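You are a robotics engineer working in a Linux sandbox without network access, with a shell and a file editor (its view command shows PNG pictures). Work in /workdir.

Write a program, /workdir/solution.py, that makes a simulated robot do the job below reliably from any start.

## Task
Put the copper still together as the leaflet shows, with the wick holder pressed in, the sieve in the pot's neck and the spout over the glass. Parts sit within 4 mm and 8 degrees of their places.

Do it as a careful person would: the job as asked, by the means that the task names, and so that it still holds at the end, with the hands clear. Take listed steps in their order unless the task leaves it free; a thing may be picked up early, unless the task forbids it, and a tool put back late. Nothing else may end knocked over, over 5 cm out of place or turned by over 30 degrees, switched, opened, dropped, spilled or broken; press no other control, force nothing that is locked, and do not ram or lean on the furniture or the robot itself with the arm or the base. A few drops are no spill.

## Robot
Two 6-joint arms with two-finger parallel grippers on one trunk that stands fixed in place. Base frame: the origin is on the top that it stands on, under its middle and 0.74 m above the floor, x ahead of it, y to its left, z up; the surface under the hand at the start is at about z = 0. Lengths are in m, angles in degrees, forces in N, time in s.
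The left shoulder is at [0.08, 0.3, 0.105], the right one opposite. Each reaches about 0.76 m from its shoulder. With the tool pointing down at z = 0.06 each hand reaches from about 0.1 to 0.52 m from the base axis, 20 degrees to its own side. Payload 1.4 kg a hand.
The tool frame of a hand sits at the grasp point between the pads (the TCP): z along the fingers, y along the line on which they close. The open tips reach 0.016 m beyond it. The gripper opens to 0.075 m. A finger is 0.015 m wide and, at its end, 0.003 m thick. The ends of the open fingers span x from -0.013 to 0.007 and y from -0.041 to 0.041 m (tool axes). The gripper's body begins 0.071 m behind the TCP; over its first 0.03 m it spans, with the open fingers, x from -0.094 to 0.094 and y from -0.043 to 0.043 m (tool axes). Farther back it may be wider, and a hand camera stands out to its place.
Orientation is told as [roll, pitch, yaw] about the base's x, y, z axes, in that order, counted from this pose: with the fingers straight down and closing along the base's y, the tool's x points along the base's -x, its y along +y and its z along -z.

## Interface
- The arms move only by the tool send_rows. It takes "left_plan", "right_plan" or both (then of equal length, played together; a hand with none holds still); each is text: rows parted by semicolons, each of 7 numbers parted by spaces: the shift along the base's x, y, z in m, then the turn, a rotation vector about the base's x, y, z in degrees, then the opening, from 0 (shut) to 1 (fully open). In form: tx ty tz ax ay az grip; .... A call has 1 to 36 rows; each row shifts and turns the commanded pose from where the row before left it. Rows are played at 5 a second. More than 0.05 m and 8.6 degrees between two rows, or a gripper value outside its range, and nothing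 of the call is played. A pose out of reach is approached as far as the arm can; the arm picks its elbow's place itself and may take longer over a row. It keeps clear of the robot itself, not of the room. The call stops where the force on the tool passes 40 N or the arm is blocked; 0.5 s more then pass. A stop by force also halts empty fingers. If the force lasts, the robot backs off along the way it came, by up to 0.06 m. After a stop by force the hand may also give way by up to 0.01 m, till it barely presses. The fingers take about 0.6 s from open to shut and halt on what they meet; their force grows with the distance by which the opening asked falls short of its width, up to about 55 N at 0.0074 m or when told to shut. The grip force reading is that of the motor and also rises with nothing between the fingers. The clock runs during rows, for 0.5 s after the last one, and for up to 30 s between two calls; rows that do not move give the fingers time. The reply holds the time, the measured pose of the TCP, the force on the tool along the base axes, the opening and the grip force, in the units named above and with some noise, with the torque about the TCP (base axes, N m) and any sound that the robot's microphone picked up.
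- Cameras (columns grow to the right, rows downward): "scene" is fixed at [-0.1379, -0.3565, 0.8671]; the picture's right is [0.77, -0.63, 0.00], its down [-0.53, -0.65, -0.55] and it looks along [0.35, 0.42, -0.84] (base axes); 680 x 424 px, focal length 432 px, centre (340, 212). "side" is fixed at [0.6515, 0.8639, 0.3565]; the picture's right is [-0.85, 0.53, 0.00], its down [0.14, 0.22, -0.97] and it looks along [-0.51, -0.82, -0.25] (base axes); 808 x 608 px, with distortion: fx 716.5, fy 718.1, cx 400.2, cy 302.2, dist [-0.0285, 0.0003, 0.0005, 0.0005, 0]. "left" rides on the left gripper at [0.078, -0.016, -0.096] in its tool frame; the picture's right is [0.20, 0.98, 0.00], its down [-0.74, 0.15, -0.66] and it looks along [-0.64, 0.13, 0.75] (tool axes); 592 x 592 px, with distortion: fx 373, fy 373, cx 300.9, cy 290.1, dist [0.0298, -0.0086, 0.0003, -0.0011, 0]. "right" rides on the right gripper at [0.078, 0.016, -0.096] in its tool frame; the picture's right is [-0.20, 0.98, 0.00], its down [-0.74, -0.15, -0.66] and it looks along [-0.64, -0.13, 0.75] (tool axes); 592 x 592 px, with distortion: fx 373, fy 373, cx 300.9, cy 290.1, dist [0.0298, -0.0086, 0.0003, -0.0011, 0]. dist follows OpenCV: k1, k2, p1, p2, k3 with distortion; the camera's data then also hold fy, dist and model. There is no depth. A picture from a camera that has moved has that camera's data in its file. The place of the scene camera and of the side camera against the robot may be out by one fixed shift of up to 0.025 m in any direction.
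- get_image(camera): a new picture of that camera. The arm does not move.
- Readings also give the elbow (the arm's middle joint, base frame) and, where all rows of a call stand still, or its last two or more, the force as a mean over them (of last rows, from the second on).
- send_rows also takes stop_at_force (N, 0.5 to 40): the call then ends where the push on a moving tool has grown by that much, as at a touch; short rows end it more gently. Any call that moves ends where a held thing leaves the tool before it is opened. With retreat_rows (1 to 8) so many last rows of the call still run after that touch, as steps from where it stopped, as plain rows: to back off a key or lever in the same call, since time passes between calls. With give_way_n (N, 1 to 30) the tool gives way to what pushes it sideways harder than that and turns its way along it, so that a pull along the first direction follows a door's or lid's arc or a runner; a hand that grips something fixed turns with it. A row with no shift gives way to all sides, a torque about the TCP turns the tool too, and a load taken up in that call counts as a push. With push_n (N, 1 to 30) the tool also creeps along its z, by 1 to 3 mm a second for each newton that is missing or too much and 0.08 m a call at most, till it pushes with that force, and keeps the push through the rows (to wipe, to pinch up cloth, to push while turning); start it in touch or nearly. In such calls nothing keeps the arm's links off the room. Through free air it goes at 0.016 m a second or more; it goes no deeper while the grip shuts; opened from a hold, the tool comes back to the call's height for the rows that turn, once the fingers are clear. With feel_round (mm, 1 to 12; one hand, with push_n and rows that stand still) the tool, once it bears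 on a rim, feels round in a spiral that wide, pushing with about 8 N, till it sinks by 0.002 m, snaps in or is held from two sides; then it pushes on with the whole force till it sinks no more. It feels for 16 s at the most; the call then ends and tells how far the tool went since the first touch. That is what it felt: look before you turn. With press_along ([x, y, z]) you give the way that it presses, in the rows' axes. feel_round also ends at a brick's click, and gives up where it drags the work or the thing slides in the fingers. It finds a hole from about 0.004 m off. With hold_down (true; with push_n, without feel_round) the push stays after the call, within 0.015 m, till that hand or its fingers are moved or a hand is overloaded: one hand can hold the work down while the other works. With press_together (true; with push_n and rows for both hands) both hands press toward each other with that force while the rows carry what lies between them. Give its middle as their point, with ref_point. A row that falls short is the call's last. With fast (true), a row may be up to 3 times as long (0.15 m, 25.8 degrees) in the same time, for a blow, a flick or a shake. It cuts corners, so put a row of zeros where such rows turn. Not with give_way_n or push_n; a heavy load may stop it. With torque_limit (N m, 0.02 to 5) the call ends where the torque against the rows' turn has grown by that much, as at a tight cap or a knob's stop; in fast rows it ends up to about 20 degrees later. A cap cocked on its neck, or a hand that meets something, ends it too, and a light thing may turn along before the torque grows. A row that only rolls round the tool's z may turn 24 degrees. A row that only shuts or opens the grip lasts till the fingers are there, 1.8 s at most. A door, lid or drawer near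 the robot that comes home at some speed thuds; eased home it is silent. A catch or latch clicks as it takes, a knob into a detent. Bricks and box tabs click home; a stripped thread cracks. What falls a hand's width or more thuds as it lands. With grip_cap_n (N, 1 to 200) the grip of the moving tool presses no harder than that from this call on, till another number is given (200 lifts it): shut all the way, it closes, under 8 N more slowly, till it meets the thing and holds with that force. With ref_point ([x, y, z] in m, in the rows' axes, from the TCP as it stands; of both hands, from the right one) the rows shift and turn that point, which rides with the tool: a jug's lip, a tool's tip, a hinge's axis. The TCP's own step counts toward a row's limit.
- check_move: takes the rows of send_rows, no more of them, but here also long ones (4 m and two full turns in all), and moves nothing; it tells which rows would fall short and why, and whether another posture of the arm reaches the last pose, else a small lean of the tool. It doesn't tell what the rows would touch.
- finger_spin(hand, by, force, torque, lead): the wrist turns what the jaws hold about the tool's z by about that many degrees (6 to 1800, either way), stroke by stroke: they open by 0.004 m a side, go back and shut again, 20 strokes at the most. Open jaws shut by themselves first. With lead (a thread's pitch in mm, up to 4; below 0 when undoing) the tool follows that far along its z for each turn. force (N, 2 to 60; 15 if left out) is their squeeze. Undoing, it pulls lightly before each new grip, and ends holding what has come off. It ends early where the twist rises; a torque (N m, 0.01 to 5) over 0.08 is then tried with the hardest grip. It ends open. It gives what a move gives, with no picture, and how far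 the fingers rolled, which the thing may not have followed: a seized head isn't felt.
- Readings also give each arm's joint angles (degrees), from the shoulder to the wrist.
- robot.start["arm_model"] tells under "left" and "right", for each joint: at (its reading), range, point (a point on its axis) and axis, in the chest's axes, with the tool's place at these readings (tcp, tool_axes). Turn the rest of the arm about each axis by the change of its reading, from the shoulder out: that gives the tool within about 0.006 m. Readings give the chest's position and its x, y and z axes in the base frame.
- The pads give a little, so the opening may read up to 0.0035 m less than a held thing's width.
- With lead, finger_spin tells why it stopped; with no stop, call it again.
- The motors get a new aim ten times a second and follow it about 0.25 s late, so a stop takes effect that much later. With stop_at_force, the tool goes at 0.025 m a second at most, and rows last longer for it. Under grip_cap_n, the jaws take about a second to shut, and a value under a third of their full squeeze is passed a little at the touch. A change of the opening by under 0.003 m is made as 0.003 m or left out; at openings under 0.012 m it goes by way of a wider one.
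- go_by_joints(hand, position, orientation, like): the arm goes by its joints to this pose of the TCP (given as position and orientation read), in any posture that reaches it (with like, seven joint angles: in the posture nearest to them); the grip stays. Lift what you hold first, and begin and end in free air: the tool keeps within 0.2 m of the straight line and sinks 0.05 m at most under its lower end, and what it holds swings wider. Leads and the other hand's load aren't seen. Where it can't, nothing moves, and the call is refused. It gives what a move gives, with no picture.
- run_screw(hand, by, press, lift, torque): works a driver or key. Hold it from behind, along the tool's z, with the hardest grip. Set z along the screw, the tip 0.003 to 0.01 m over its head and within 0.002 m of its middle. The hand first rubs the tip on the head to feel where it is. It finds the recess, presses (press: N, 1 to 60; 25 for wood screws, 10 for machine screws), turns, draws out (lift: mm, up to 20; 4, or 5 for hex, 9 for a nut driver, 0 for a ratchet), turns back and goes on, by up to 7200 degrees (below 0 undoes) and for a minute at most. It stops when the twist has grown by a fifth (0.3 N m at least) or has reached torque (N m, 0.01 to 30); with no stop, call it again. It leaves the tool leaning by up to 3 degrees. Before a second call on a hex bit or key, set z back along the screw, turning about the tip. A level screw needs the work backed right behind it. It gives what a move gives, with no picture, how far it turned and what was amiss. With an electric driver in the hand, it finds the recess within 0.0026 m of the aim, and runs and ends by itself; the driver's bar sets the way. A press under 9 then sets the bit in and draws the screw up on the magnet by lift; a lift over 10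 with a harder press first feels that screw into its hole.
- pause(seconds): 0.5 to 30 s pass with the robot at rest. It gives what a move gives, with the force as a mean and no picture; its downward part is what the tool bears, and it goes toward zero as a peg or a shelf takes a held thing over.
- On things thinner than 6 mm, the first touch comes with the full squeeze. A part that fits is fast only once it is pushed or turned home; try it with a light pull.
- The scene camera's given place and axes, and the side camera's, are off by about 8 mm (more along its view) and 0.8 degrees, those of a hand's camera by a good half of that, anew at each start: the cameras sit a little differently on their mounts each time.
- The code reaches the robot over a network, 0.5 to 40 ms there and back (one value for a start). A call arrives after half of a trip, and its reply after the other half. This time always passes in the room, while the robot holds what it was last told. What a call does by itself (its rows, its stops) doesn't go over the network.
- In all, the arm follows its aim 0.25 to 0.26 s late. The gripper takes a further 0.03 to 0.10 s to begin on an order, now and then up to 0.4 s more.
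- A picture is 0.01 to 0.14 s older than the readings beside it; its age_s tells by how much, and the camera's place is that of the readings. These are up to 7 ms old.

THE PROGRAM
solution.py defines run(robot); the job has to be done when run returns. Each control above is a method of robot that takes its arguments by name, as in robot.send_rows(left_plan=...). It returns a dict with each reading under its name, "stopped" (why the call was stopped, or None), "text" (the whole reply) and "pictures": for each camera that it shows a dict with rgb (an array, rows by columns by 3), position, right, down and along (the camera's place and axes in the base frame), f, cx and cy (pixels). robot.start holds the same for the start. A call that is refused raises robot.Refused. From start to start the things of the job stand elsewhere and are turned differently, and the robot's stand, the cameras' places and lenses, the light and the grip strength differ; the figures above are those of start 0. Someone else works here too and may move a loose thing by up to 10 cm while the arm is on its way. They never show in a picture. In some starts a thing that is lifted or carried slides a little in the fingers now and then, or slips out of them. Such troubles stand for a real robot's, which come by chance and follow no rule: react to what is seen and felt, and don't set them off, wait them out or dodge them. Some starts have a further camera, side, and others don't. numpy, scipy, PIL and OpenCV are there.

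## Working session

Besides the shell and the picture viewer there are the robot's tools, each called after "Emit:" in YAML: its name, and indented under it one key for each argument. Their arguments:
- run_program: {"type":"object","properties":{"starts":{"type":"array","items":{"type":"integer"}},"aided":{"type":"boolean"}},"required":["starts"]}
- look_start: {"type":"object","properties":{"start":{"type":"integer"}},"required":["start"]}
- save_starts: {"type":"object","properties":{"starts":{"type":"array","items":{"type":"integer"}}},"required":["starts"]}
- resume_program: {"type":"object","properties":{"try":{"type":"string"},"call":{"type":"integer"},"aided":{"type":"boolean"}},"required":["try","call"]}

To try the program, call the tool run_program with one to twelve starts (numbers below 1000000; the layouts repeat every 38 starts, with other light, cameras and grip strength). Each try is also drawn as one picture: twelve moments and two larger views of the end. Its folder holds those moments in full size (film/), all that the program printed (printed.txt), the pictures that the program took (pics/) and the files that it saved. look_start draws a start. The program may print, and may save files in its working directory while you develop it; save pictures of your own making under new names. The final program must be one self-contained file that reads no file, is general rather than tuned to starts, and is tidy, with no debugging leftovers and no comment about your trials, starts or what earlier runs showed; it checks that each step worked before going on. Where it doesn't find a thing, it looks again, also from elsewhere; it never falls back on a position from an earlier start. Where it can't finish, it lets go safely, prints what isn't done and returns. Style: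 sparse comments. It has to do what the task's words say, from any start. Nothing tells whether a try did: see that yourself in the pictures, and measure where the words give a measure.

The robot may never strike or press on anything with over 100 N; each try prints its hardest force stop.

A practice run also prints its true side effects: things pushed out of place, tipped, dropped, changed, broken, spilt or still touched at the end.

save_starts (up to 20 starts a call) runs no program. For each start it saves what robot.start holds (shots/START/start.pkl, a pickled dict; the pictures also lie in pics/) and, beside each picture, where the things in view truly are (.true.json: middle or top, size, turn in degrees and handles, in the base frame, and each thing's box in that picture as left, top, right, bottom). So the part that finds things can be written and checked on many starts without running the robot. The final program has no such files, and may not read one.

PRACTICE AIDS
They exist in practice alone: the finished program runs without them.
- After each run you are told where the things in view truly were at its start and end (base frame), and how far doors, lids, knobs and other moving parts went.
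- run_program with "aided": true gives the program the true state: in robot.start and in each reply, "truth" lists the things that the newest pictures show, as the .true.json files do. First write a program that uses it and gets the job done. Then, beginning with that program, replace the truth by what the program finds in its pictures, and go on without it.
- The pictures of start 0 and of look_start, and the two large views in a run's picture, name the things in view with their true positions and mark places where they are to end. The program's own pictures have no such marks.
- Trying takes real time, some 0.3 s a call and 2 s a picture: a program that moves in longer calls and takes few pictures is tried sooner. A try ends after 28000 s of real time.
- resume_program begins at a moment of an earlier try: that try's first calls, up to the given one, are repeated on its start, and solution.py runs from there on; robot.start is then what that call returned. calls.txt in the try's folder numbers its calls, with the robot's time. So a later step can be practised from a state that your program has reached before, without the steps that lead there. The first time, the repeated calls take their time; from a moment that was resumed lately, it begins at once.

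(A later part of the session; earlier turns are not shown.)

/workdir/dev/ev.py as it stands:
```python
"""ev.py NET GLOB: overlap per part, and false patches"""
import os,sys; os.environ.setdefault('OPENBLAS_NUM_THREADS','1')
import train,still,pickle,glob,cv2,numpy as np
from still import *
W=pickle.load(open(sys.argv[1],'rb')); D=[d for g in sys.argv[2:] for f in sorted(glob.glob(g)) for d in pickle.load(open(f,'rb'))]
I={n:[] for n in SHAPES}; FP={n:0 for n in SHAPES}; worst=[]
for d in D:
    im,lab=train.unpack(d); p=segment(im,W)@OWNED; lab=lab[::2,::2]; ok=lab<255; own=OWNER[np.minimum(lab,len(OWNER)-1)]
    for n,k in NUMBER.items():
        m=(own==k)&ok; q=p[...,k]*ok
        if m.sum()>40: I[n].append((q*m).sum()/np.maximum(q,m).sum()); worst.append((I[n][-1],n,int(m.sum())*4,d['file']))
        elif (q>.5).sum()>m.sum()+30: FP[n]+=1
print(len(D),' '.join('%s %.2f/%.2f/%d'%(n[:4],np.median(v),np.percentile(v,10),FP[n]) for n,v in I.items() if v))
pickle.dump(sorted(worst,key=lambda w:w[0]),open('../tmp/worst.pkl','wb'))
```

Emit:
run_program:
  starts: [152,153,155,157,158,160,161,163]
  aided: true

```text
start 152: the program ran to its end; ended at 797 s after 556 calls; force stops 0; side effects: none; picture: runs/024_start152/film.png
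truly, at the start (base frame, m): spirit burner middle [0.197, 0.389, 0.015], turned 69.0 degrees; iron trivet middle [0.295, 0.432, 0.034], turned -178.0 degrees; copper pot middle [0.442, 0.19, 0.045], turned -54.0 degrees; herb sieve middle [0.469, 0.328, 0.019], turned -72.0 degrees; copper column middle [0.301, 0.331, 0.029], turned -139.0 degrees; copper onion dome middle [0.185, 0.478, 0.037], turned -72.0 degrees; small glass middle [0.142, -0.232, 0.02], turned -20.0 degrees; copper cooling pail middle [0.366, -0.214, 0.045], turned -148.0 degrees; copper coil middle [0.176, 0.186, 0.024], turned 177.0 degrees; swan neck pipe middle [0.47, -0.135, 0.077], turned -90.0 degrees; round thermometer middle [0.447, -0.002, 0.016], turned -55.0 degrees; wick holder middle [0.388, -0.062, 0.011], turned -98.0 degrees; leaflet middle [0.634, 0.145, 0.133], turned -91.0 degrees
truly, at the end (base frame, m): spirit burner middle [0.331, 0.225, 0.035], turned -54.0 degrees; iron trivet middle [0.33, 0.225, 0.054], turned 150.0 degrees; copper pot middle [0.33, 0.224, 0.125], turned -56.0 degrees; herb sieve middle [0.33, 0.224, 0.169], turned -73.0 degrees; copper column middle [0.331, 0.225, 0.187], turned -135.0 degrees; copper onion dome middle [0.331, 0.225, 0.24], turned -103.0 degrees; small glass middle [0.33, 0.03, 0.04], turned -79.0 degrees; copper cooling pail middle [0.33, 0.081, 0.115], turned -91.0 degrees; copper coil middle [0.33, 0.095, 0.135], turned 126.0 degrees; swan neck pipe middle [0.33, 0.161, 0.251], turned -90.0 degrees; round thermometer middle [0.33, 0.226, 0.316], turned -99.0 degrees
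t 797 calls 556 pics 190 cpu 137 MB 321 todo []

start 153: the program ran to its end; ended at 747 s after 484 calls; force stops 0; side effects: none; picture: runs/024_start153/film.png
truly, at the start (base frame, m): spirit burner middle [0.286, 0.485, 0.015], turned 22.0 degrees; iron trivet middle [0.512, 0.549, 0.034], turned 121.0 degrees; copper pot middle [0.512, 0.359, 0.045], turned -76.0 degrees; herb sieve middle [0.477, 0.07, 0.019], turned -160.0 degrees; copper column middle [0.427, 0.242, 0.029], turned -14.0 degrees; copper onion dome middle [0.075, 0.16, 0.037], turned -127.0 degrees; small glass middle [0.389, -0.361, 0.02], turned 20.0 degrees; copper cooling pail middle [0.211, -0.063, 0.045], turned 47.0 degrees; copper coil middle [0.229, -0.283, 0.025], turned -87.0 degrees; swan neck pipe middle [0.47, -0.235, 0.077], turned -90.0 degrees; round thermometer middle [0.319, -0.18, 0.016], turned -151.0 degrees; wick holder middle [0.492, -0.086, 0.011], turned 11.0 degrees; leaflet middle [0.634, 0.045, 0.133], turned -91.0 degrees
truly, at the end (base frame, m): spirit burner middle [0.331, 0.125, 0.035], turned 35.0 degrees; iron trivet middle [0.33, 0.125, 0.054], turned 30.0 degrees; copper pot middle [0.33, 0.125, 0.125], turned -116.0 degrees; herb sieve middle [0.33, 0.126, 0.169], turned -130.0 degrees; copper column middle [0.33, 0.126, 0.187], turned 16.0 degrees; copper onion dome middle [0.329, 0.126, 0.24], turned 174.0 degrees; small glass middle [0.33, -0.071, 0.04], turned 66.0 degrees; copper cooling pail middle [0.33, -0.019, 0.115], turned -89.0 degrees; copper coil middle [0.33, -0.005, 0.135], turned -119.0 degrees; swan neck pipe middle [0.517, 0.096, 0.01], turned -123.0 degrees; round thermometer middle [0.319, -0.18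, 0.016], turned -151.0 degrees; wick holder middle [0.331, 0.125, 0.055], turned 179.0 degrees
t 747 calls 484 pics 160 cpu 120 MB 180 todo ['pipe', 'thermometer']

start 155: the program ran to its end; ended at 759 s after 512 calls; force stops 0; side effects: still neck is still touched; picture: runs/024_start155/film.png
truly, at the start (base frame, m): spirit burner middle [0.194, -0.119, 0.015], turned 178.0 degrees; iron trivet middle [0.165, 0.083, 0.034], turned -138.0 degrees; copper pot middle [0.349, 0.395, 0.045], turned -158.0 degrees; herb sieve middle [0.467, 0.107, 0.019], turned -21.0 degrees; copper column middle [0.434, 0.212, 0.029], turned 99.0 degrees; copper onion dome middle [0.316, 0.255, 0.037], turned -171.0 degrees; small glass middle [0.478, 0.004, 0.02], turned 172.0 degrees; copper cooling pail middle [0.375, -0.345, 0.045], turned -26.0 degrees; copper coil middle [0.279, -0.51, 0.024], turned 2.0 degrees; swan neck pipe middle [0.47, -0.335, 0.077], turned -90.0 degrees; round thermometer middle [0.589, -0.317, 0.016], turned 22.0 degrees; wick holder middle [0.215, -0.252, 0.011], turned -2.0 degrees; leaflet middle [0.649, -0.05, 0.133], turned -90.0 degrees
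truly, at the end (base frame, m): spirit burner middle [0.331, 0.025, 0.035], turned 162.0 degrees; iron trivet middle [0.331, 0.025, 0.054], turned -90.0 degrees; copper pot middle [0.331, 0.024, 0.125], turned 126.0 degrees; copper column middle [0.331, 0.024, 0.187], turned 166.0 degrees; copper onion dome middle [0.331, 0.024, 0.24], turned -167.0 degrees; small glass middle [0.33, -0.17, 0.04], turned 156.0 degrees; copper cooling pail middle [0.33, -0.119, 0.115], turned -90.0 degrees; copper coil middle [0.332, -0.105, 0.135], turned 146.0 degrees; swan neck pipe middle [0.333, -0.037, 0.279], turned -90.0 degrees; round thermometer middle [0.589, -0.317, 0.016], turned 22.0 degrees; wick holder middle [0.331, 0.025, 0.055], turned -94.0 degrees; leaflet middle [0.649, -0.05, 0.133], turned -90.0 degrees
t 759 calls 512 pics 165 cpu 151 MB 179 todo ['pipe', 'thermometer']

start 157: the program ran to its end; ended at 1204 s after 796 calls; force stops 0; side effects: still neck is still touched; picture: runs/024_start157/film.png
truly, at the start (base frame, m): spirit burner middle [0.425, 0.258, 0.015], turned -158.0 degrees; iron trivet middle [0.19, 0.322, 0.034], turned 109.0 degrees; copper pot middle [0.474, 0.095, 0.045], turned -10.0 degrees; herb sieve middle [0.438, -0.16, 0.019], turned 45.0 degrees; copper column middle [0.322, 0.158, 0.029], turned -168.0 degrees; copper onion dome middle [0.545, 0.284, 0.037], turned 8.0 degrees; small glass middle [0.204, -0.077, 0.02], turned -161.0 degrees; copper cooling pail middle [0.562, -0.397, 0.045], turned 28.0 degrees; copper coil middle [0.358, -0.288, 0.024], turned -56.0 degrees; swan neck pipe middle [0.47, -0.335, 0.077], turned -90.0 degrees; round thermometer middle [0.111, -0.106, 0.016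], turned 24.0 degrees; wick holder middle [0.224, -0.409, 0.011], turned -152.0 degrees; leaflet middle [0.648, -0.055, 0.133], turned -89.0 degrees
truly, at the end (base frame, m): spirit burner middle [0.331, 0.025, 0.035], turned 11.0 degrees; iron trivet middle [0.329, 0.025, 0.054], turned 150.0 degrees; copper pot middle [0.329, 0.025, 0.125], turned -39.0 degrees; herb sieve middle [0.328, 0.025, 0.169], turned 75.0 degrees; copper column middle [0.328, 0.025, 0.187], turned -120.0 degrees; copper onion dome middle [0.328, 0.025, 0.24], turned -35.0 degrees; small glass middle [0.33, -0.171, 0.04], turned 3.0 degrees; copper cooling pail middle [0.329, -0.119, 0.115], turned -91.0 degrees; copper coil middle [0.33, -0.106, 0.135], turned 114.0 degrees; swan neck pipe middle [0.331, -0.034, 0.277], turned -88.0 degrees; round thermometer middle [0.111, -0.106, 0.016], turned 24.0 degrees; wick holder middle [0.331, 0.025, 0.055], turned -133.0 degrees; leaflet middle [0.648, -0.055, 0.133], turned -89.0 degrees
t 1204 calls 796 pics 256 cpu 231 MB 197 todo ['pipe', 'thermometer']

start 158: the program ran to its end; ended at 1078 s after 769 calls; force stops 0; side effects: still neck is still touched; picture: runs/024_start158/film.png
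truly, at the start (base frame, m): spirit burner middle [0.2, -0.125, 0.015], turned 23.0 degrees; iron trivet middle [0.307, 0.198, 0.034], turned -80.0 degrees; copper pot middle [0.317, 0.435, 0.045], turned -53.0 degrees; herb sieve middle [0.433, 0.295, 0.019], turned 155.0 degrees; copper column middle [0.213, 0.062, 0.029], turned 67.0 degrees; copper onion dome middle [0.453, 0.155, 0.037], turned -34.0 degrees; small glass middle [0.43, -0.167, 0.02], turned 50.0 degrees; copper cooling pail middle [0.22, -0.502, 0.045], turned -53.0 degrees; copper coil middle [0.536, -0.422, 0.024], turned 96.0 degrees; swan neck pipe middle [0.47, -0.335, 0.077], turned -90.0 degrees; round thermometer middle [0.15, -0.247, 0.016], turned -43.0 degrees; wick holder middle [0.356, -0.395, 0.011], turned -171.0 degrees; leaflet middle [0.642, -0.029, 0.133], turned -91.0 degrees
truly, at the end (base frame, m): spirit burner middle [0.331, 0.025, 0.035], turned 8.0 degrees; iron trivet middle [0.33, 0.025, 0.054], turned -90.0 degrees; copper pot middle [0.33, 0.024, 0.125], turned -132.0 degrees; herb sieve middle [0.329, 0.023, 0.169], turned 108.0 degrees; copper column middle [0.33, 0.024, 0.187], turned 41.0 degrees; copper onion dome middle [0.33, 0.024, 0.24], turned -48.0 degrees; small glass middle [0.33, -0.17, 0.04], turned -129.0 degrees; copper cooling pail middle [0.33, -0.119, 0.115], turned -90.0 degrees; copper coil middle [0.33, -0.106, 0.135], turned 133.0 degrees; swan neck pipe middle [0.333, -0.038, 0.271], turned -89.0 degrees; round thermometer middle [0.15, -0.247, 0.016], turned -43.0 degrees; wick holder middle [0.331, 0.025, 0.055], turned -168.0 degrees; leaflet middle [0.642, -0.029, 0.133], turned -91.0 degrees
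t 1078 calls 769 pics 236 cpu 211 MB 225 todo ['pipe', 'thermometer']

start 160: the program ran to its end; ended at 689 s after 393 calls; force stops 0; side effects: still head is still touched; picture: runs/024_start160/film.png
truly, at the start (base frame, m): spirit burner middle [0.155, -0.047, 0.015], turned 35.0 degrees; iron trivet middle [0.436, 0.194, 0.034], turned -104.0 degrees; copper pot middle [0.515, 0.334, 0.045], turned 156.0 degrees; herb sieve middle [0.314, 0.223, 0.019], turned 172.0 degrees; copper column middle [0.209, 0.072, 0.029], turned -38.0 degrees; copper onion dome middle [0.361, 0.464, 0.037], turned -161.0 degrees; small glass middle [0.11, -0.453, 0.02], turned 3.0 degrees; copper cooling pail middle [0.451, -0.041, 0.045], turned 140.0 degrees; copper coil middle [0.337, -0.261, 0.024], turned -139.0 degrees; swan neck pipe middle [0.47, -0.335, 0.077], turned -90.0 degrees; round thermometer middle [0.349, -0.556, 0.016], turned -171.0 degrees; wick holder middle [0.241, -0.089, 0.011], turned 27.0 degrees; leaflet middle [0.633, -0.025, 0.133], turned -88.0 degrees
truly, at the end (base frame, m): spirit burner middle [0.331, 0.024, 0.035], turned -127.0 degrees; iron trivet middle [0.33, 0.025, 0.054], turned -90.0 degrees; copper pot middle [0.331, 0.025, 0.125], turned 107.0 degrees; herb sieve middle [0.33, 0.024, 0.169], turned 142.0 degrees; copper column middle [0.331, 0.024, 0.187], turned 19.0 degrees; copper onion dome middle [0.427, 0.135, 0.052], turned 172.0 degrees; small glass middle [0.11, -0.453, 0.02], turned 3.0 degrees; copper cooling pail middle [0.451, -0.041, 0.045], turned 140.0 degrees; copper coil middle [0.337, -0.261, 0.024], turned -139.0 degrees; swan neck pipe middle [0.47, -0.335, 0.077], turned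 -90.0 degrees; round thermometer middle [0.349, -0.556, 0.016], turned -171.0 degrees; wick holder middle [0.331, 0.024, 0.055], turned 117.0 degrees; leaflet middle [0.633, -0.025, 0.133], turned -88.0 degrees
t 687 calls 393 pics 142 cpu 142 MB 248 todo ['dome', 'glass', 'pail']

start 161: the program ran to its end; ended at 692 s after 465 calls; force stops 0; side effects: still neck is still touched; picture: runs/024_start161/film.png
truly, at the start (base frame, m): spirit burner middle [0.169, 0.081, 0.015], turned -36.0 degrees; iron trivet middle [0.171, 0.202, 0.034], turned -78.0 degrees; copper pot middle [0.536, 0.271, 0.045], turned -162.0 degrees; herb sieve middle [0.317, 0.139, 0.019], turned -146.0 degrees; copper column middle [0.446, 0.026, 0.029], turned 170.0 degrees; copper onion dome middle [0.376, 0.364, 0.037], turned 91.0 degrees; small glass middle [0.376, -0.511, 0.02], turned 65.0 degrees; copper cooling pail middle [0.372, -0.383, 0.045], turned 27.0 degrees; swan neck pipe middle [0.47, -0.385, 0.077], turned -90.0 degrees; round thermometer middle [0.055, -0.506, 0.016], turned -100.0 degrees; wick holder middle [0.194, -0.206, 0.011], turned -167.0 degrees; leaflet middle [0.624, -0.192, 0.133], turned -84.0 degrees
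truly, at the end (base frame, m): spirit burner middle [0.331, -0.026, 0.035], turned -35.0 degrees; iron trivet middle [0.33, -0.025, 0.054], turned 150.0 degrees; copper pot middle [0.331, -0.025, 0.125], turned 142.0 degrees; copper column middle [0.33, -0.026, 0.187], turned -169.0 degrees; copper onion dome middle [0.33, -0.025, 0.24], turned 4.0 degrees; small glass middle [0.33, -0.22, 0.04], turned 111.0 degrees; copper cooling pail middle [0.33, -0.169, 0.115], turned -88.0 degrees; copper coil middle [0.329, -0.155, 0.135], turned 149.0 degrees; swan neck pipe middle [0.333, -0.088, 0.277], turned -89.0 degrees; round thermometer middle [0.055, -0.506, 0.016], turned -100.0 degrees; wick holder middle [0.331, -0.026, 0.055], turned 133.0 degrees; leaflet middle [0.624, -0.192, 0.133], turned -84.0 degrees
t 692 calls 465 pics 145 cpu 133 MB 178 todo ['pipe', 'thermometer']

start 163: the program ran to its end; ended at 662 s after 445 calls; force stops 0; side effects: still neck is still touched; picture: runs/024_start163/film.png
truly, at the start (base frame, m): spirit burner middle [0.455, -0.206, 0.015], turned 30.0 degrees; iron trivet middle [0.126, -0.097, 0.034], turned 109.0 degrees; copper pot middle [0.501, 0.18, 0.045], turned 38.0 degrees; herb sieve middle [0.14, 0.223, 0.019], turned -72.0 degrees; copper column middle [0.428, -0.104, 0.029], turned 77.0 degrees; copper onion dome middle [0.376, 0.294, 0.037], turned 95.0 degrees; small glass middle [0.475, 0.028, 0.02], turned 90.0 degrees; copper cooling pail middle [0.345, -0.575, 0.045], turned -116.0 degrees; copper coil middle [0.354, -0.498, 0.024], turned -56.0 degrees; swan neck pipe middle [0.47, -0.435, 0.077], turned -90.0 degrees; round thermometer middle [0.154, -0.195, 0.016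], turned -104.0 degrees; wick holder middle [0.229, -0.301, 0.011], turned -54.0 degrees; leaflet middle [0.641, -0.178, 0.133], turned -89.0 degrees
truly, at the end (base frame, m): spirit burner middle [0.331, -0.075, 0.035], turned -132.0 degrees; iron trivet middle [0.33, -0.076, 0.054], turned 30.0 degrees; copper pot middle [0.33, -0.076, 0.125], turned -3.0 degrees; herb sieve middle [0.33, -0.077, 0.169], turned -176.0 degrees; copper column middle [0.33, -0.076, 0.187], turned 60.0 degrees; copper onion dome middle [0.331, -0.076, 0.24], turned 16.0 degrees; small glass middle [0.33, -0.271, 0.04], turned -178.0 degrees; copper cooling pail middle [0.331, -0.219, 0.115], turned -85.0 degrees; copper coil middle [0.33, -0.206, 0.135], turned -54.0 degrees; swan neck pipe middle [0.332, -0.136, 0.278], turned -90.0 degrees; round thermometer middle [0.154, -0.195, 0.016], turned -104.0 degrees; wick holder middle [0.331, -0.075, 0.055], turned 165.0 degrees; leaflet middle [0.641, -0.178, 0.133], turned -89.0 degrees
t 662 calls 445 pics 135 cpu 115 MB 229 todo ['pipe', 'thermometer']
```

```bash
cd /workdir; for s in 153 155 160 163; do echo "== $s"; grep -v "  pic " runs/024_start$s/log.txt | grep -v "^  release\|^  pick\|^  insert" | tail -n 28 | cut -c1-170; done
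```

```text
== 153
ADVANCE pipe call 481 t 738 cpu 120
!! no way to bring the pipe to its place
ADVANCE pipe call 481 t 738 cpu 120
!! no way to bring the pipe to its place
ADVANCE pipe call 481 t 738 cpu 120
!! no way to bring the pipe to its place
ADVANCE pipe call 481 t 738 cpu 120
!! no way to bring the pipe to its place
ADVANCE pipe call 481 t 738 cpu 120
!! no way to bring the pipe to its place
ADVANCE pipe call 481 t 738 cpu 120
!! no way to bring the pipe to its place
ADVANCE pipe call 481 t 738 cpu 120
!! no way to bring the pipe to its place
ADVANCE pipe call 481 t 738 cpu 120
!! no way to bring the pipe to its place
ADVANCE pipe call 481 t 738 cpu 120
!! no way to bring the pipe to its place
ADVANCE pipe call 481 t 738 cpu 120
!! no way to bring the pipe to its place
ADVANCE pipe call 481 t 738 cpu 120
!! no way to bring the pipe to its place
ADVANCE pipe call 481 t 738 cpu 120
!! no way to bring the pipe to its place
ADVANCE pipe call 481 t 738 cpu 120
!! no way to bring the pipe to its place
!! gave up on the pipe
!! not in place: pipe, thermometer
== 155
!! no way to bring the pipe to its place
ADVANCE pipe call 512 t 759 cpu 136
!! no way to bring the pipe to its place
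ADVANCE pipe call 512 t 759 cpu 137
!! no way to bring the pipe to its place
ADVANCE pipe call 512 t 759 cpu 138
!! no way to bring the pipe to its place
ADVANCE pipe call 512 t 759 cpu 139
!! no way to bring the pipe to its place
ADVANCE pipe call 512 t 759 cpu 140
!! no way to bring the pipe to its place
ADVANCE pipe call 512 t 759 cpu 141
!! no way to bring the pipe to its place
ADVANCE pipe call 512 t 759 cpu 142
!! no way to bring the pipe to its place
ADVANCE pipe call 512 t 759 cpu 143
!! no way to bring the pipe to its place
ADVANCE pipe call 512 t 759 cpu 144
!! no way to bring the pipe to its place
ADVANCE pipe call 512 t 759 cpu 145
!! no way to bring the pipe to its place
ADVANCE pipe call 512 t 759 cpu 147
!! no way to bring the pipe to its place
!! gave up on the pipe
!! no way to bring the pipe to its place
!! no way to bring the pipe to its place
!! no way to bring the pipe to its place
!! not in place: pipe, thermometer
== 160
!! no way to bring the dome to its place
ADVANCE dome call 393 t 687 cpu 137
!! no way to bring the dome to its place
ADVANCE dome call 393 t 687 cpu 137
!! no way to bring the dome to its place
ADVANCE dome call 393 t 687 cpu 137
!! no way to bring the dome to its place
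ADVANCE dome call 393 t 687 cpu 138
!! no way to bring the dome to its place
ADVANCE dome call 393 t 687 cpu 138
!! no way to bring the dome to its place
ADVANCE dome call 393 t 687 cpu 139
!! no way to bring the dome to its place
ADVANCE dome call 393 t 687 cpu 139
!! no way to bring the dome to its place
ADVANCE dome call 393 t 687 cpu 140
!! no way to bring the dome to its place
ADVANCE dome call 393 t 687 cpu 140
!! no way to bring the dome to its place
ADVANCE dome call 393 t 687 cpu 141
!! no way to bring the dome to its place
ADVANCE dome call 393 t 687 cpu 141
!! no way to bring the dome to its place
!! gave up on the dome
!! no way to bring the dome to its place
!! no way to bring the dome to its place
!! no way to bring the dome to its place
!! not in place: dome, glass, pail, coil, pipe, thermometer
== 163
!! no way to bring the pipe to its place
ADVANCE pipe call 445 t 662 cpu 94
!! no way to bring the pipe to its place
ADVANCE pipe call 445 t 662 cpu 96
!! no way to bring the pipe to its place
ADVANCE pipe call 445 t 662 cpu 97
!! no way to bring the pipe to its place
ADVANCE pipe call 445 t 662 cpu 99
!! no way to bring the pipe to its place
ADVANCE pipe call 445 t 662 cpu 100
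!! no way to bring the pipe to its place
ADVANCE pipe call 445 t 662 cpu 102
!! no way to bring the pipe to its place
ADVANCE pipe call 445 t 662 cpu 103
!! no way to bring the pipe to its place
ADVANCE pipe call 445 t 662 cpu 105
!! no way to bring the pipe to its place
ADVANCE pipe call 445 t 662 cpu 107
!! no way to bring the pipe to its place
ADVANCE pipe call 445 t 662 cpu 108
!! no way to bring the pipe to its place
ADVANCE pipe call 445 t 662 cpu 109
!! no way to bring the pipe to its place
!! gave up on the pipe
!! no way to bring the pipe to its place
!! no way to bring the pipe to its place
!! no way to bring the pipe to its place
!! not in place: pipe, thermometer
```

```bash
cd /workdir && for s in 152 153 155 157 158 160 161 163; do echo "== $s"; grep "^!!\|STOP\|forget\|drop" runs/024_start$s/log.txt | cut -c1-110 | uniq -c | head -24; done; ps aux | grep hog.py | wc -l
```

```text
== 152
      1   forget sieve
      1   forget thermometer
      2 !! the column lies elsewhere
      1 !! the left arm was stopped: out of reach
      1   forget thermometer
      2 !! the thermometer is not held well
      1 !! the still is put together
== 153
      1   forget glass
      1   forget thermometer
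      1   forget coil
      1    STOP stopped in row 17 (right hand): the held thing left the tool; the commanded pose is now the measured o
      1   drop right
      1   forget pipe
      1 !! the pipe has slipped out of the hand
      1   forget thermometer
      1 !! the right arm was stopped: out of reach
     14 !! no way to bring the pipe to its place
      1 !! gave up on the pipe
      1 !! not in place: pipe, thermometer
== 155
      3 !! the wick lies elsewhere
      1 !! the wick has slid in the fingers
      1   forget sieve
      1   forget glass
      1 !! the wick has slid in the fingers
      2   forget glass
      1 !! the pail lies elsewhere
      1   forget thermometer
      1 !! the pipe does not go in
     14 !! no way to bring the pipe to its place
      1 !! gave up on the pipe
      3 !! no way to bring the pipe to its place
      1 !! not in place: pipe, thermometer
== 157
      1   forget pipe
      1   forget coil
      1   forget sieve
      1   forget pot
      1   forget pail
      1   forget dome
      1   forget glass
      2   forget pail
      1 !! the pail lies elsewhere
      1 !! the pipe does not go in
     14 !! no way to bring the pipe to its place
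      1 !! gave up on the pipe
      3 !! no way to bring the pipe to its place
      1 !! not in place: pipe, thermometer
== 158
      1   forget column
      1   forget coil
      1 !! the wick lies elsewhere
      1   forget glass
      1   forget thermometer
      1   forget glass
      1 !! the glass does not go in
      1   forget coil
      2 !! the glass does not go in
      1 !! the pail lies elsewhere
      1 !! the pipe does not go in
     14 !! no way to bring the pipe to its place
      1 !! gave up on the pipe
      3 !! no way to bring the pipe to its place
      1 !! not in place: pipe, thermometer
== 160
      1   forget coil
      3   forget pail
      1   forget coil
      1   forget pail
      1    STOP stopped in row 13 (left hand): the held thing left the tool; the commanded pose is now the measured on
      1   drop left
      1   forget dome
      1 !! the dome has slipped out of the hand
      1   forget pail
      1   forget pipe
      1 !! the dome is not held well
      1   forget dome
      1 !! the dome is not held well
      1   forget pail
      1 !! the left arm was stopped: out of reach
      1   forget glass
     12 !! no way to bring the dome to its place
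      1 !! gave up on the dome
      3 !! no way to bring the dome to its place
      1 !! not in place: dome, glass, pail, coil, pipe, thermometer
== 161
      1   forget pipe
      1   forget pail
      1   forget glass
      1 !! the pipe does not go in
     14 !! no way to bring the pipe to its place
      1 !! gave up on the pipe
      3 !! no way to bring the pipe to its place
      1 !! not in place: pipe, thermometer
== 163
      1   forget wick
      1   forget sieve
      1   forget column
      1   forget dome
      1   forget glass
      1 !! the pail lies elsewhere
      1 !! the pipe does not go in
     14 !! no way to bring the pipe to its place
      1 !! gave up on the pipe
      3 !! no way to bring the pipe to its place
      1 !! not in place: pipe, thermometer
3
```

```bash
cd /workdir && tail -n 4 tmp/h0.log; python3 -c "
import numpy as np; print(np.memmap('tmp/shared.f32','f','r')[-1])"; for s in 155 163 161; do echo "== $s"; awk '/ADVANCE pipe/{f=1} f' runs/024_start$s/log.txt | grep -v "no way" | head -n 32 | cut -c1-190; done
```

```text
72184 0.5577
76162 0.5394
80159 0.5431
84129 0.5383
86768.0
== 155
ADVANCE pipe call 441 t 679 cpu 123
  plan pipe right w 10 gap 24 d 2 seat lean 71 71 0.2s
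  pick pipe 
  pic 147 c443 r 0.4s pail:0.04/524 coil:0.02/830 colu:0.12/645 dome:0.52/1517 pipe:0.83/6776 | dome[ 2.9 -0.4  0.1]/0.0(0.0) pipe[ 5.9  0.5 -0.6]/0.1(0.0)
  pic 148 c445 r 0.5s pot:0.21/904 dome:0.00/0 pipe:0.73/9290 triv:0.47/417 ther:0.05/289 | dome[ 2.9 -0.4  0.1]/0.1(0.0) pipe[ 5.9  0.5 -0.6]/0.1(0.0)
  pic 149 c448 r 0.4s burn:0.20/429 pot:0.30/1031 dome:0.00/0 pipe:0.73/15744 glas:0.35/265 ther:0.32/442 | dome[ 3.  -0.4  0.1]/0.1(0.0) pipe[ 5.9  0.4 -0.6]/0.1(0.0)
  pic 150 c452 r 0.6s burn:0.17/290 pot:0.18/1922 dome:0.00/0 pipe:0.68/17557 | dome[ 3.  -0.4  0.1]/0.1(0.0) pipe[ 5.2 -1.6 -0.4]/1.7(2.0)
ADVANCE pipe call 452 t 694 cpu 125
  plan pipe right w 12 gap 26 d 0 seat lean None 71 0.0s
  insert pipe 
  pic 151 c455 r 0.5s pot:0.00/112 dome:0.87/15461 pipe:0.74/17053 | dome[ 2.9 -0.4  0.1]/0.1(0.0) pipe[ 1.9 -2.  -0.3]/0.6(1.0)
  pic 152 c457 r 0.4s pot:0.31/1396 dome:0.85/14066 pipe:0.74/16335 | dome[ 2.9 -0.4  0.1]/0.1(0.0) pipe[ 2.  -3.  -0.3]/0.3(0.0)
  pic 153 c463 r 0.5s pot:0.09/1127 dome:0.82/14261 pipe:0.71/18428 | dome[ 2.9 -0.4  0.1]/0.1(0.0) pipe[ 1.4 -2.8  0. ]/1.4(1.0)
  pic 154 c465 r 0.4s pot:0.31/1684 dome:0.83/13965 pipe:0.79/17606 | dome[ 2.9 -0.4  0.1]/0.1(0.0) pipe[ 2.1 -3.6 -0.5]/0.1(1.0)
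  pic 155 c469 r 0.5s pot:0.35/1743 dome:0.83/13892 pipe:0.76/17405 | dome[ 2.  -1.4  0.1]/0.1(1.0) pipe[ 2.  -3.3 -0.4]/1.2(1.0)
  pic 156 c471 r 0.5s pot:0.32/1509 dome:0.85/14481 pipe:0.78/17729 | dome[ 3.  -0.4  0.1]/0.1(0.0) pipe[ 2.1 -3.6 -0.2]/0.0(1.0)
  pic 157 c479 r 0.5s pot:0.27/1052 dome:0.87/14497 pipe:0.77/17193 | dome[ 3.  -0.3  0.1]/0.1(0.0) pipe[ 1.5 -3.9 -0.6]/1.3(1.0)
  pic 158 c481 r 0.5s pot:0.25/1110 dome:0.82/14135 pipe:0.76/17280 | dome[ 3.  -0.3  0.1]/0.1(0.0) pipe[ 1.8 -3.  -0.6]/0.1(1.0)
  pic 159 c488 r 0.4s pot:0.28/1164 dome:0.84/14525 pipe:0.73/17201 | dome[ 3.  -0.3  0.1]/0.1(0.0) pipe[ 1.8 -3.4 -0.8]/1.4(1.0)
  pic 160 c490 r 0.5s pot:0.29/1475 dome:0.85/14178 pipe:0.72/17070 | dome[ 3.  -0.3  0.1]/0.1(0.0) pipe[ 1.7 -3.1 -0.6]/0.0(1.0)
  pic 161 c496 r 0.5s pot:0.31/1037 dome:0.83/15047 pipe:0.73/18062 | dome[ 3.  -0.3  0.1]/0.1(0.0) pipe[ 1.5 -3.7 -0.6]/1.2(1.0)
  pic 162 c498 r 0.5s pot:0.25/902 dome:0.83/14557 pipe:0.79/16755 | dome[ 3.  -0.2  0.1]/0.1(0.0) pipe[ 2.2 -3.5 -0.1]/0.2(1.0)
  pic 163 c506 r 0.5s pot:0.38/1958 dome:0.82/13536 pipe:0.74/18095 | dome[ 2.  -1.2  0.1]/0.1(0.0) pipe[ 1.3 -3.7 -0.7]/0.9(1.0)
  pic 164 c508 r 0.5s pot:0.24/1383 dome:0.84/14201 pipe:0.79/17752 | dome[ 3.  -0.2  0.1]/0.1(0.0) pipe[ 1.9 -3.7 -0.4]/0.1(1.0)
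  pic 165 c511 r 0.5s pot:0.34/1692 dome:0.84/14238 pipe:0.73/17781 | dome[ 2.  -1.2  0.1]/0.1(1.0) pipe[ 1.  -3.8 -0.3]/1.1(1.0)
!! the pipe does not go in
ADVANCE pipe call 512 t 759 cpu 133
ADVANCE pipe call 512 t 759 cpu 134
ADVANCE pipe call 512 t 759 cpu 135
ADVANCE pipe call 512 t 759 cpu 136
ADVANCE pipe call 512 t 759 cpu 137
ADVANCE pipe call 512 t 759 cpu 138
== 163
ADVANCE pipe call 375 t 579 cpu 80
  plan pipe right w 10 gap 24 d 2 seat lean 65 65 0.2s
  pick pipe 
  pic 117 c377 r 0.3s pipe:0.84/8064 dome:0.00/0 | dome[ 2.9  0.2 -0.1]/0.0(0.0) pipe[ 2.5 -0.9 -0.5]/0.1(0.0)
  pic 118 c379 r 0.3s pail:0.45/773 pipe:0.81/8799 pot:0.08/200 triv:0.35/256 dome:0.00/0 glas:0.02/238 | dome[ 2.9  0.2 -0.1]/0.0(0.0) pipe[ 2.4 -0.9 -0.5]/0.1(0.0)
  pic 119 c382 r 0.4s pipe:0.74/13100 dome:0.00/0 | dome[ 2.9  0.2 -0.1]/0.0(0.0) pipe[ 2.4 -0.9 -0.5]/0.1(0.0)
  pic 120 c386 r 0.5s pipe:0.70/15882 dome:0.00/0 | dome[ 2.9  0.2 -0.1]/0.0(0.0) pipe[ 2.4 -1.5  1.1]/2.6(4.0)
ADVANCE pipe call 386 t 596 cpu 82
  plan pipe right w 12 gap 26 d 0 seat lean None 67 0.0s
  insert pipe 
  pic 121 c388 r 0.5s pipe:0.72/15494 pot:0.02/476 dome:0.82/14326 | dome[ 3.1  0.2 -0.1]/0.0(0.0) pipe[ 2.3  0.6 -0.2]/0.9(2.0)
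  pic 122 c390 r 0.4s pipe:0.76/14847 pot:0.28/2205 dome:0.84/13490 | dome[ 3.1  0.2 -0.1]/0.1(0.0) pipe[ 1.6 -1.   0. ]/0.7(1.0)
  pic 123 c393 r 0.5s pipe:0.73/14301 pot:0.26/2401 dome:0.83/13627 | dome[ 3.1  0.3 -0.1]/0.0(0.0) pipe[ 2.  -1.   0.3]/0.6(1.0)
  pic 124 c395 r 0.5s pipe:0.69/14989 pot:0.23/1551 dome:0.83/13941 | dome[ 3.1  0.3 -0.1]/0.0(0.0) pipe[ 1.4 -0.8  0. ]/0.1(0.0)
  pic 125 c402 r 0.5s pipe:0.73/14487 pot:0.22/2134 dome:0.84/13230 | dome[ 3.1  0.3 -0.1]/0.1(0.0) pipe[ 1.2 -1.9 -0.1]/0.9(1.0)
  pic 126 c404 r 0.4s pipe:0.71/15600 pot:0.18/1699 dome:0.82/13974 | dome[ 3.1 -0.7 -0.1]/0.1(0.0) pipe[ 1.1 -1.8 -0.1]/0.5(0.0)
  pic 127 c413 r 0.5s pipe:0.70/15117 pot:0.28/2104 dome:0.82/13569 | dome[ 3.1 -0.7 -0.1]/0.1(0.0) pipe[ 1.  -1.5  0.1]/0.8(1.0)
  pic 128 c415 r 0.6s pipe:0.71/15076 pot:0.14/2283 dome:0.82/13692 | dome[ 3.1 -0.7 -0.1]/0.1(0.0) pipe[ 1.  -1.8 -0.1]/0.4(1.0)
  pic 129 c423 r 0.5s pipe:0.67/13983 pot:0.25/1053 dome:0.82/14639 | dome[ 3.1 -0.7 -0.1]/0.1(0.0) pipe[ 0.8 -1.8  0.1]/1.4(2.0)
  pic 130 c425 r 0.5s pipe:0.69/15186 pot:0.20/1034 dome:0.86/14436 | dome[ 3.1 -0.6 -0.1]/0.1(0.0) pipe[ 1.3 -1.9 -0.1]/0.1(0.0)
  pic 131 c430 r 0.5s pipe:0.72/15035 pot:0.20/1288 dome:0.83/13814 | dome[ 3.1 -0.6 -0.1]/0.1(0.0) pipe[ 0.5 -2.1 -0.8]/1.0(1.0)
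  pic 132 c432 r 0.5s pipe:0.73/14605 pot:0.17/1521 dome:0.83/14089 | dome[ 3.1 -0.6 -0.1]/0.1(0.0) pipe[ 1.4 -1.7 -0. ]/0.3(1.0)
  pic 133 c438 r 0.5s pipe:0.72/14849 pot:0.26/2046 dome:0.82/13905 | dome[ 3.1 -0.6 -0.1]/0.1(0.0) pipe[ 1.4 -2.  -0.4]/0.9(1.0)
  pic 134 c440 r 0.5s pipe:0.68/14256 pot:0.17/885 dome:0.84/14097 | dome[ 3.1 -0.6 -0.1]/0.1(0.0) pipe[ 0.7 -1.8 -0.2]/0.2(1.0)
  pic 135 c444 r 0.5s pipe:0.71/14672 pot:0.21/1366 dome:0.84/13887 | dome[ 3.1 -1.6 -1.1]/0.1(1.0) pipe[ 0.9 -3.1 -0.8]/1.4(2.0)
!! the pipe does not go in
ADVANCE pipe call 445 t 662 cpu 90
ADVANCE pipe call 445 t 662 cpu 91
ADVANCE pipe call 445 t 662 cpu 93
ADVANCE pipe call 445 t 662 cpu 94
ADVANCE pipe call 445 t 662 cpu 96
ADVANCE pipe call 445 t 662 cpu 97
== 161
ADVANCE pipe call 394 t 612 cpu 103
  plan pipe right w 10 gap 24 d 2 seat lean 65 65 0.2s
  pick pipe 
  pic 126 c396 r 0.4s dome:0.00/0 pipe:0.72/7068 pail:0.02/273 | dome[-10.7   5.    0.2]/0.1(0.0) pipe[-10.5   3.9  -0.4]/0.3(0.0)
  pic 127 c398 r 0.3s dome:0.00/0 triv:0.38/264 pipe:0.76/9300 glas:0.02/161 | dome[-10.7   5.    0.2]/0.1(0.0) pipe[-10.5   3.9  -0.4]/0.2(0.0)
  pic 128 c401 r 0.4s dome:0.00/0 triv:0.44/187 pipe:0.73/13718 | dome[-10.7   5.    0.2]/0.1(0.0) pipe[-10.4   3.9  -0.4]/0.2(0.0)
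  pic 129 c407 r 0.5s dome:0.00/0 pipe:0.62/15106 | dome[-10.7   5.    0.2]/0.1(0.0) pipe[-11.1   2.4   0.4]/1.4(1.0)
  pic 130 c408 r 0.5s dome:0.00/0 pipe:0.65/14265 | dome[-10.7   5.    0.2]/0.1(0.0) pipe[-11.6   2.2  -0.1]/0.9(1.0)
ADVANCE pipe call 408 t 628 cpu 105
  plan pipe right w 12 gap 26 d 0 seat lean None 64 0.0s
  insert pipe 
  pic 131 c410 r 0.5s pot:0.25/2043 dome:0.85/14352 pipe:0.77/15375 | dome[-10.7   4.9   0.2]/0.1(0.0) pipe[-12.    3.2   0.8]/0.8(1.0)
  pic 132 c412 r 0.5s dome:0.83/12787 pipe:0.71/15518 | dome[-10.8   4.9   0.2]/0.1(0.0) pipe[-12.2   2.2   0.4]/0.3(0.0)
  pic 133 c418 r 0.5s pot:0.44/2868 dome:0.85/13463 pipe:0.73/15361 | dome[-10.8   4.9   0.2]/0.1(0.0) pipe[-12.9   2.5   0.7]/1.7(2.0)
  pic 134 c420 r 0.5s dome:0.80/12721 pipe:0.74/14887 | dome[-10.8   4.8   0.2]/0.1(0.0) pipe[-12.    3.2   0.6]/0.1(0.0)
  pic 135 c424 r 0.5s pot:0.44/2275 dome:0.84/13612 pipe:0.74/14037 | dome[-10.8   4.8   0.2]/0.1(0.0) pipe[-12.4   2.1   0.2]/1.8(2.0)
  pic 136 c426 r 0.4s dome:0.84/13001 pipe:0.70/15508 | dome[-10.8   4.8   0.2]/0.1(0.0) pipe[-12.7   2.9   0.5]/0.1(0.0)
  pic 137 c434 r 0.6s pot:0.42/2465 dome:0.86/13737 pipe:0.71/15187 | dome[-10.8   4.8   0.2]/0.1(0.0) pipe[-12.8   1.9   0.4]/2.0(2.0)
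  pic 138 c436 r 0.5s dome:0.86/13739 pipe:0.70/14335 | dome[-10.8   4.8   0.2]/0.2(0.0) pipe[-12.9   1.6   0.9]/0.5(0.0)
  pic 139 c440 r 0.5s pot:0.40/2243 dome:0.86/14258 pipe:0.77/15563 | dome[-10.8   4.7   0.2]/0.2(0.0) pipe[-12.4   1.8  -0.1]/1.8(2.0)
  pic 140 c442 r 0.5s dome:0.86/13458 pipe:0.74/14720 | dome[-10.7   4.7   0.2]/0.2(0.0) pipe[-13.1   2.9   0.3]/0.2(0.0)
  pic 141 c451 r 0.5s dome:0.85/13954 pipe:0.78/15839 | dome[-10.7   4.7   0.2]/0.2(0.0) pipe[-12.7   1.8   0.6]/1.6(2.0)
  pic 142 c453 r 0.5s dome:0.84/13045 pipe:0.73/16159 | dome[-10.7   4.7   0.2]/0.2(0.0) pipe[-12.5   2.3   0.1]/0.2(1.0)
  pic 143 c457 r 0.5s dome:0.85/13247 pipe:0.71/16278 | dome[-10.7   2.7   0.2]/0.2(1.0) pipe[-12.9   1.6   0.1]/1.3(1.0)
  pic 144 c459 r 0.5s dome:0.82/13200 pipe:0.75/14915 | dome[-10.7   3.7   0.2]/0.2(0.0) pipe[-13.    2.5   0.2]/0.2(1.0)
  pic 145 c464 r 0.6s pot:0.42/2733 dome:0.85/14188 pipe:0.77/14517 | dome[-10.7   3.7   0.2]/0.2(0.0) pipe[-12.7   2.6   0.2]/2.1(2.0)
!! the pipe does not go in
ADVANCE pipe call 465 t 692 cpu 113
ADVANCE pipe call 465 t 692 cpu 114
ADVANCE pipe call 465 t 692 cpu 115
ADVANCE pipe call 465 t 692 cpu 117
ADVANCE pipe call 465 t 692 cpu 118
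```

```bash
cd /workdir/dev && python3 ev.py ../data/ema.pkl '../data/val/*.pkl'; python3 rv.py 024_start155 147,150,152,153 fit
```

```text
204 boar 0.92/0.77/19 leaf 0.92/0.81/16 burn 0.83/0.20/3 wick 0.67/0.33/8 triv 0.68/0.27/16 pot 0.89/0.26/6 siev 0.87/0.58/3 colu 0.85/0.64/7 dome 0.89/0.17/4 glas 0.84/0.49/5 pail 0.91/0.28/13 coil 0.68/0.49/2 pipe 0.76/0.56/16 ther 0.52/0.24/6
```

View /workdir/tmp/a.jpg

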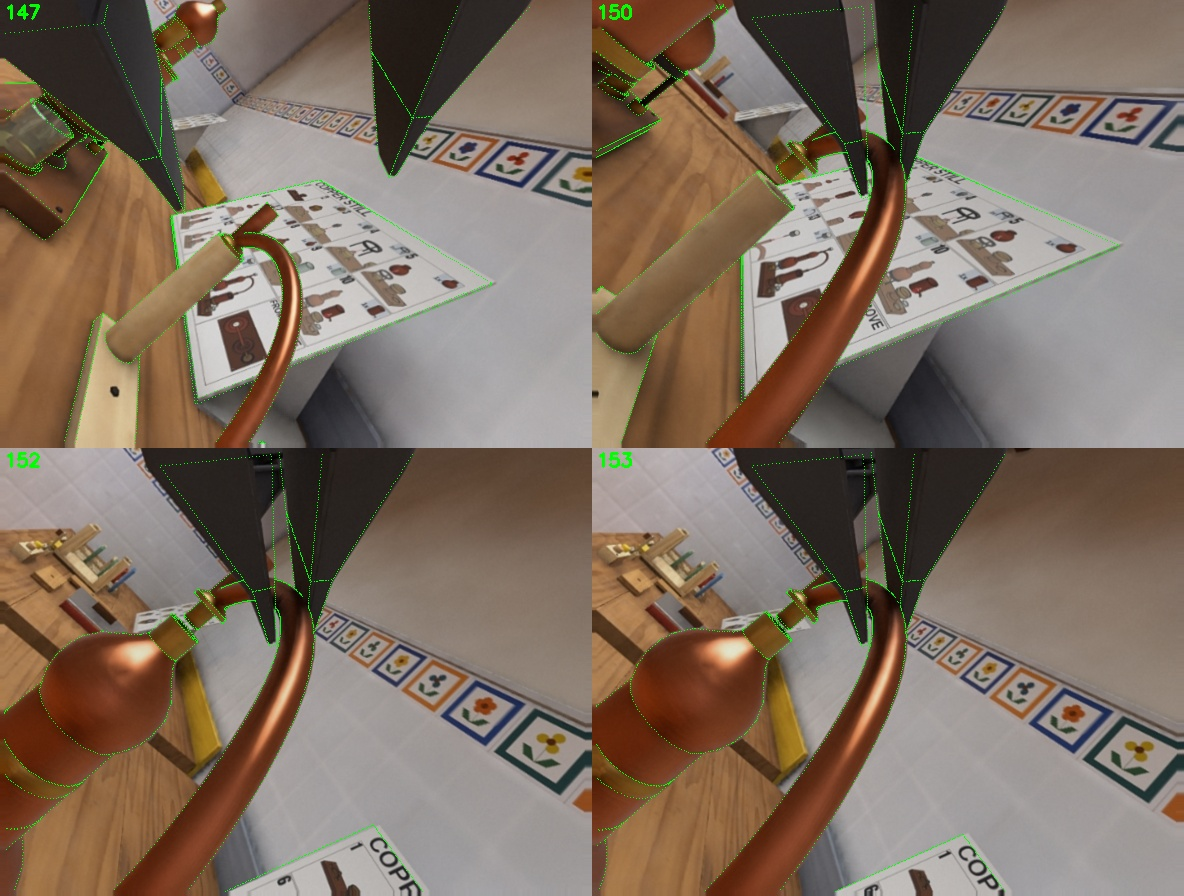

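```bash
cd /workdir && cp data/ema.pkl data/w.pkl; echo 158; awk '/ADVANCE glass/{f=1} f' runs/024_start158/log.txt | grep -v "no way" | head -n 24 | cut -c1-170; echo 152;  awk '/ADVANCE thermometer/{f=1} f' runs/024_start152/log.txt | head -n 40 | cut -c1-170
```

```text
158
ADVANCE glass call 261 t 404 cpu 83
  plan glass right w 40 gap 54 d 0 seat lean 37 38 0.1s
  pick glass 
  pic 83 c264 r 0.3s boar:0.90/59210 glas:0.89/6923 | glas[ 3.7 -1.1  0. ]/0.0(0.0)
  pic 84 c266 r 0.3s boar:0.76/72045 glas:0.87/12033 | glas[ 3.7 -1.   0. ]/0.0(0.0)
  pic 85 c269 r 0.6s boar:0.70/74101 glas:0.74/15216 | glas[ 3.8 -1.   0. ]/0.0(0.0)
  pic 86 c274 r 0.4s boar:0.92/49847 glas:0.77/20310 | glas[ 2.5 -1.   1.8]/0.0(1.0)
ADVANCE glass call 274 t 420 cpu 85
  plan glass right w 40 gap 54 d 0 seat lean None 37 0.1s
  insert glass 
  pic 87 c276 r 0.7s boar:0.89/84855 triv:0.41/642 glas:0.71/20659 | glas[ 3.4 -1.3  0.8]/0.7(1.0)
  pic 88 c278 r 0.6s boar:0.86/91431 triv:0.20/503 pot:0.42/5629 glas:0.72/19749 | glas[ 3.4 -0.9  1.6]/0.5(1.0)
  pic 89 c285 r 0.7s boar:0.85/92707 pot:0.21/4914 glas:0.77/20138 | glas[ 2.5 -1.1  1.6]/0.5(0.0)
  pic 90 c287 r 0.6s boar:0.89/89556 triv:0.19/585 pot:0.30/4900 glas:0.73/20321 | glas[ 2.9 -2.   1.8]/0.4(1.0)
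  pic 91 c296 r 0.5s boar:0.87/91577 pot:0.20/5685 glas:0.76/19503 | glas[ 2.4 -1.4  1.3]/0.2(1.0)
  pic 92 c298 r 0.6s boar:0.87/89161 triv:0.18/345 pot:0.31/5012 glas:0.77/19791 | glas[ 2.5 -2.2  1.1]/0.4(1.0)
  pic 93 c304 r 0.7s boar:0.86/92670 triv:0.05/389 pot:0.23/4721 glas:0.78/20190 | glas[ 2.9 -1.7  1.2]/0.1(0.0)
  pic 94 c306 r 0.6s boar:0.86/90082 triv:0.05/197 pot:0.26/4660 glas:0.76/20174 | glas[ 2.5 -1.6  1.6]/0.5(1.0)
  pic 95 c309 r 0.6s boar:0.86/91539 triv:0.04/126 pot:0.27/4283 glas:0.78/19655 | glas[ 2.6 -1.6  0.8]/0.2(0.0)
  pic 96 c311 r 0.6s boar:0.89/91290 triv:0.16/296 pot:0.32/5536 glas:0.77/20034 | glas[ 2.6 -2.1  1.5]/0.2(0.0)
  pic 97 c316 r 0.5s boar:0.85/99070 triv:0.17/307 pot:0.28/4796 glas:0.72/20403 | glas[ 3.4 -1.3  1.2]/0.6(1.0)
  pic 98 c318 r 0.5s boar:0.88/91142 triv:0.19/299 pot:0.25/5393 glas:0.75/20278 | glas[ 3.3 -2.6  1.6]/0.3(1.0)
  pic 99 c321 r 0.6s boar:0.86/91559 triv:0.03/460 pot:0.27/3899 glas:0.81/19263 | glas[ 2.8 -1.7  1.4]/0.1(0.0)
  pic 100 c323 r 0.6s boar:0.90/91025 triv:0.23/509 pot:0.40/5292 glas:0.76/20116 | glas[ 2.6 -1.4  0.9]/0.3(0.0)
152
ADVANCE thermometer call 477 t 685 cpu 124
  plan thermometer left w 30 gap 44 d 8 seat lean 52 52 0.2s
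  pick thermometer 
  pic 166 c480 l 0.5s pail:0.15/7854 pipe:0.00/0 ther:0.59/2469 | pipe[ 1.9 -3.5 -0.9]/0.0(0.0) ther[ 2.5 -3.1 -0.7]/0.0(0.0)
  pic 167 c482 l 0.5s pail:0.19/2226 pipe:0.00/0 ther:0.58/2729 | pipe[ 1.9 -3.5 -0.9]/0.0(0.0) ther[ 2.5 -3.1 -0.7]/0.0(0.0)
  pic 168 c487 l 0.3s pipe:0.00/0 boar:0.40/48905 ther:0.18/4504 | pipe[ 1.9 -3.5 -0.9]/0.0(0.0) ther[ 2.5 -3.1 -0.7]/0.0(0.0)
  pic 169 c494 l 0.4s pipe:0.00/0 ther:0.38/3518 | pipe[ 1.9 -3.5 -0.9]/0.0(0.0) ther[ 2.2 -2.2 -1.3]/0.3(1.0)
  pic 170 c495 l 0.4s pipe:0.00/0 ther:0.39/3995 | pipe[ 1.9 -3.5 -0.9]/0.0(0.0) ther[ 2.3 -2.2 -1.3]/0.4(1.0)
  release left 
  pic 171 c499 l 0.6s glas:0.13/1288 pail:0.04/3297 pipe:0.00/0 ther:0.63/3013 | pipe[ 1.9 -3.5 -0.9]/0.0(0.0) ther[ 1.6 -2.8 -0.2]/0.9(0.0)
!! the thermometer is not held well
ADVANCE thermometer call 499 t 721 cpu 127
  plan thermometer left w 30 gap 44 d 3 seat lean 46 45 0.2s
  pick thermometer 
  pic 172 c501 l 0.5s pail:0.35/17229 pipe:0.00/0 ther:0.66/2027 | pipe[ 1.9 -3.5 -0.9]/0.0(0.0) ther[ 1.7 -2.7 -0.3]/0.6(0.0)
  pic 173 c503 l 0.5s glas:0.04/792 pipe:0.00/0 ther:0.71/3166 | pipe[ 1.9 -3.5 -0.9]/0.0(0.0) ther[ 1.7 -2.7 -0.2]/0.8(0.0)
  pic 174 c508 l 0.5s pipe:0.00/0 ther:0.27/3830 | pipe[ 1.9 -3.5 -0.9]/0.0(0.0) ther[ 1.7 -2.6 -0.2]/0.8(0.0)
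  pic 175 c512 l 0.4s pipe:0.00/0 ther:0.29/4069 | pipe[ 1.9 -3.5 -0.9]/0.0(0.0) ther[ 1.2 -2.4  0.6]/0.9(1.0)
  pic 176 c513 l 0.4s pipe:0.00/0 ther:0.29/3735 | pipe[ 1.9 -3.5 -0.9]/0.0(0.0) ther[ 1.3 -2.4 -0.5]/1.0(1.0)
  release left 
  pic 177 c517 l 0.6s glas:0.06/2102 pipe:0.00/0 ther:0.67/3132 | pipe[ 1.9 -3.5 -0.9]/0.0(0.0) ther[ 0.2 -3.3  0.1]/0.7(0.0)
!! the thermometer is not held well
ADVANCE thermometer call 517 t 741 cpu 130
  plan thermometer left w 30 gap 44 d 3 seat lean 53 52 0.2s
  pick thermometer 
  pic 178 c519 l 0.6s pail:0.45/17697 pipe:0.00/0 ther:0.66/1895 | pipe[ 1.9 -3.5 -0.9]/0.0(0.0) ther[ 0.4 -3.2 -0.1]/0.2(0.0)
  pic 179 c521 l 0.6s glas:0.45/3428 pail:0.09/877 pipe:0.00/0 ther:0.49/2679 | pipe[ 1.9 -3.5 -0.9]/0.0(0.0) ther[ 0.9 -2.8 -0.4]/0.1(0.0)
  pic 180 c526 l 0.5s pipe:0.00/0 boar:0.44/57352 ther:0.42/3560 | pipe[ 1.9 -3.5 -0.9]/0.0(0.0) ther[ 0.9 -2.8 -0.3]/0.1(0.0)
  pic 181 c533 l 0.4s pipe:0.00/0 ther:0.44/3989 | pipe[ 1.9 -3.5 -0.9]/0.0(0.0) ther[ 2.  -3.7 -0.9]/0.6(0.0)
  pic 182 c534 l 0.4s pipe:0.00/0 ther:0.40/3852 | pipe[ 1.9 -3.5 -0.9]/0.0(0.0) ther[ 1.1 -3.6 -0.9]/0.6(0.0)
ADVANCE thermometer call 534 t 760 cpu 133
  plan thermometer left w 30 gap 44 d 0 seat lean None 52 0.1s
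  insert thermometer 
  pic 183 c536 l 0.4s pipe:0.83/14718 ther:0.69/4497 | pipe[ 2.3 -2.4 -1. ]/0.1(0.0) ther[ 3.8 -3.5 -0.5]/0.7(1.0)
  pic 184 c538 l 0.3s pipe:0.86/15656 ther:0.64/4197 | pipe[ 2.4 -2.4 -1. ]/0.1(0.0) ther[ 3.4 -3.  -0.2]/0.7(1.0)
  pic 185 c539 l 0.4s pipe:0.88/14795 ther:0.64/4131 | pipe[ 2.4 -2.4 -1. ]/0.1(0.0) ther[ 3.6 -3.1 -0.2]/0.9(1.0)
  pic 186 c545 l 0.4s pipe:0.87/15423 ther:0.67/4300 | pipe[ 2.3 -3.4 -0.9]/0.1(0.0) ther[ 3.7 -3.3 -0.6]/0.3(2.0)
  release left 
  pic 187 c549 l 0.3s pipe:0.80/11237 ther:0.61/2127 | pipe[ 2.3 -3.5 -0.9]/0.1(0.0) ther[ 4.3 -3.8 -0.3]/0.5(0.0)
ADVANCE thermometer call 549 t 782 cpu 135
```

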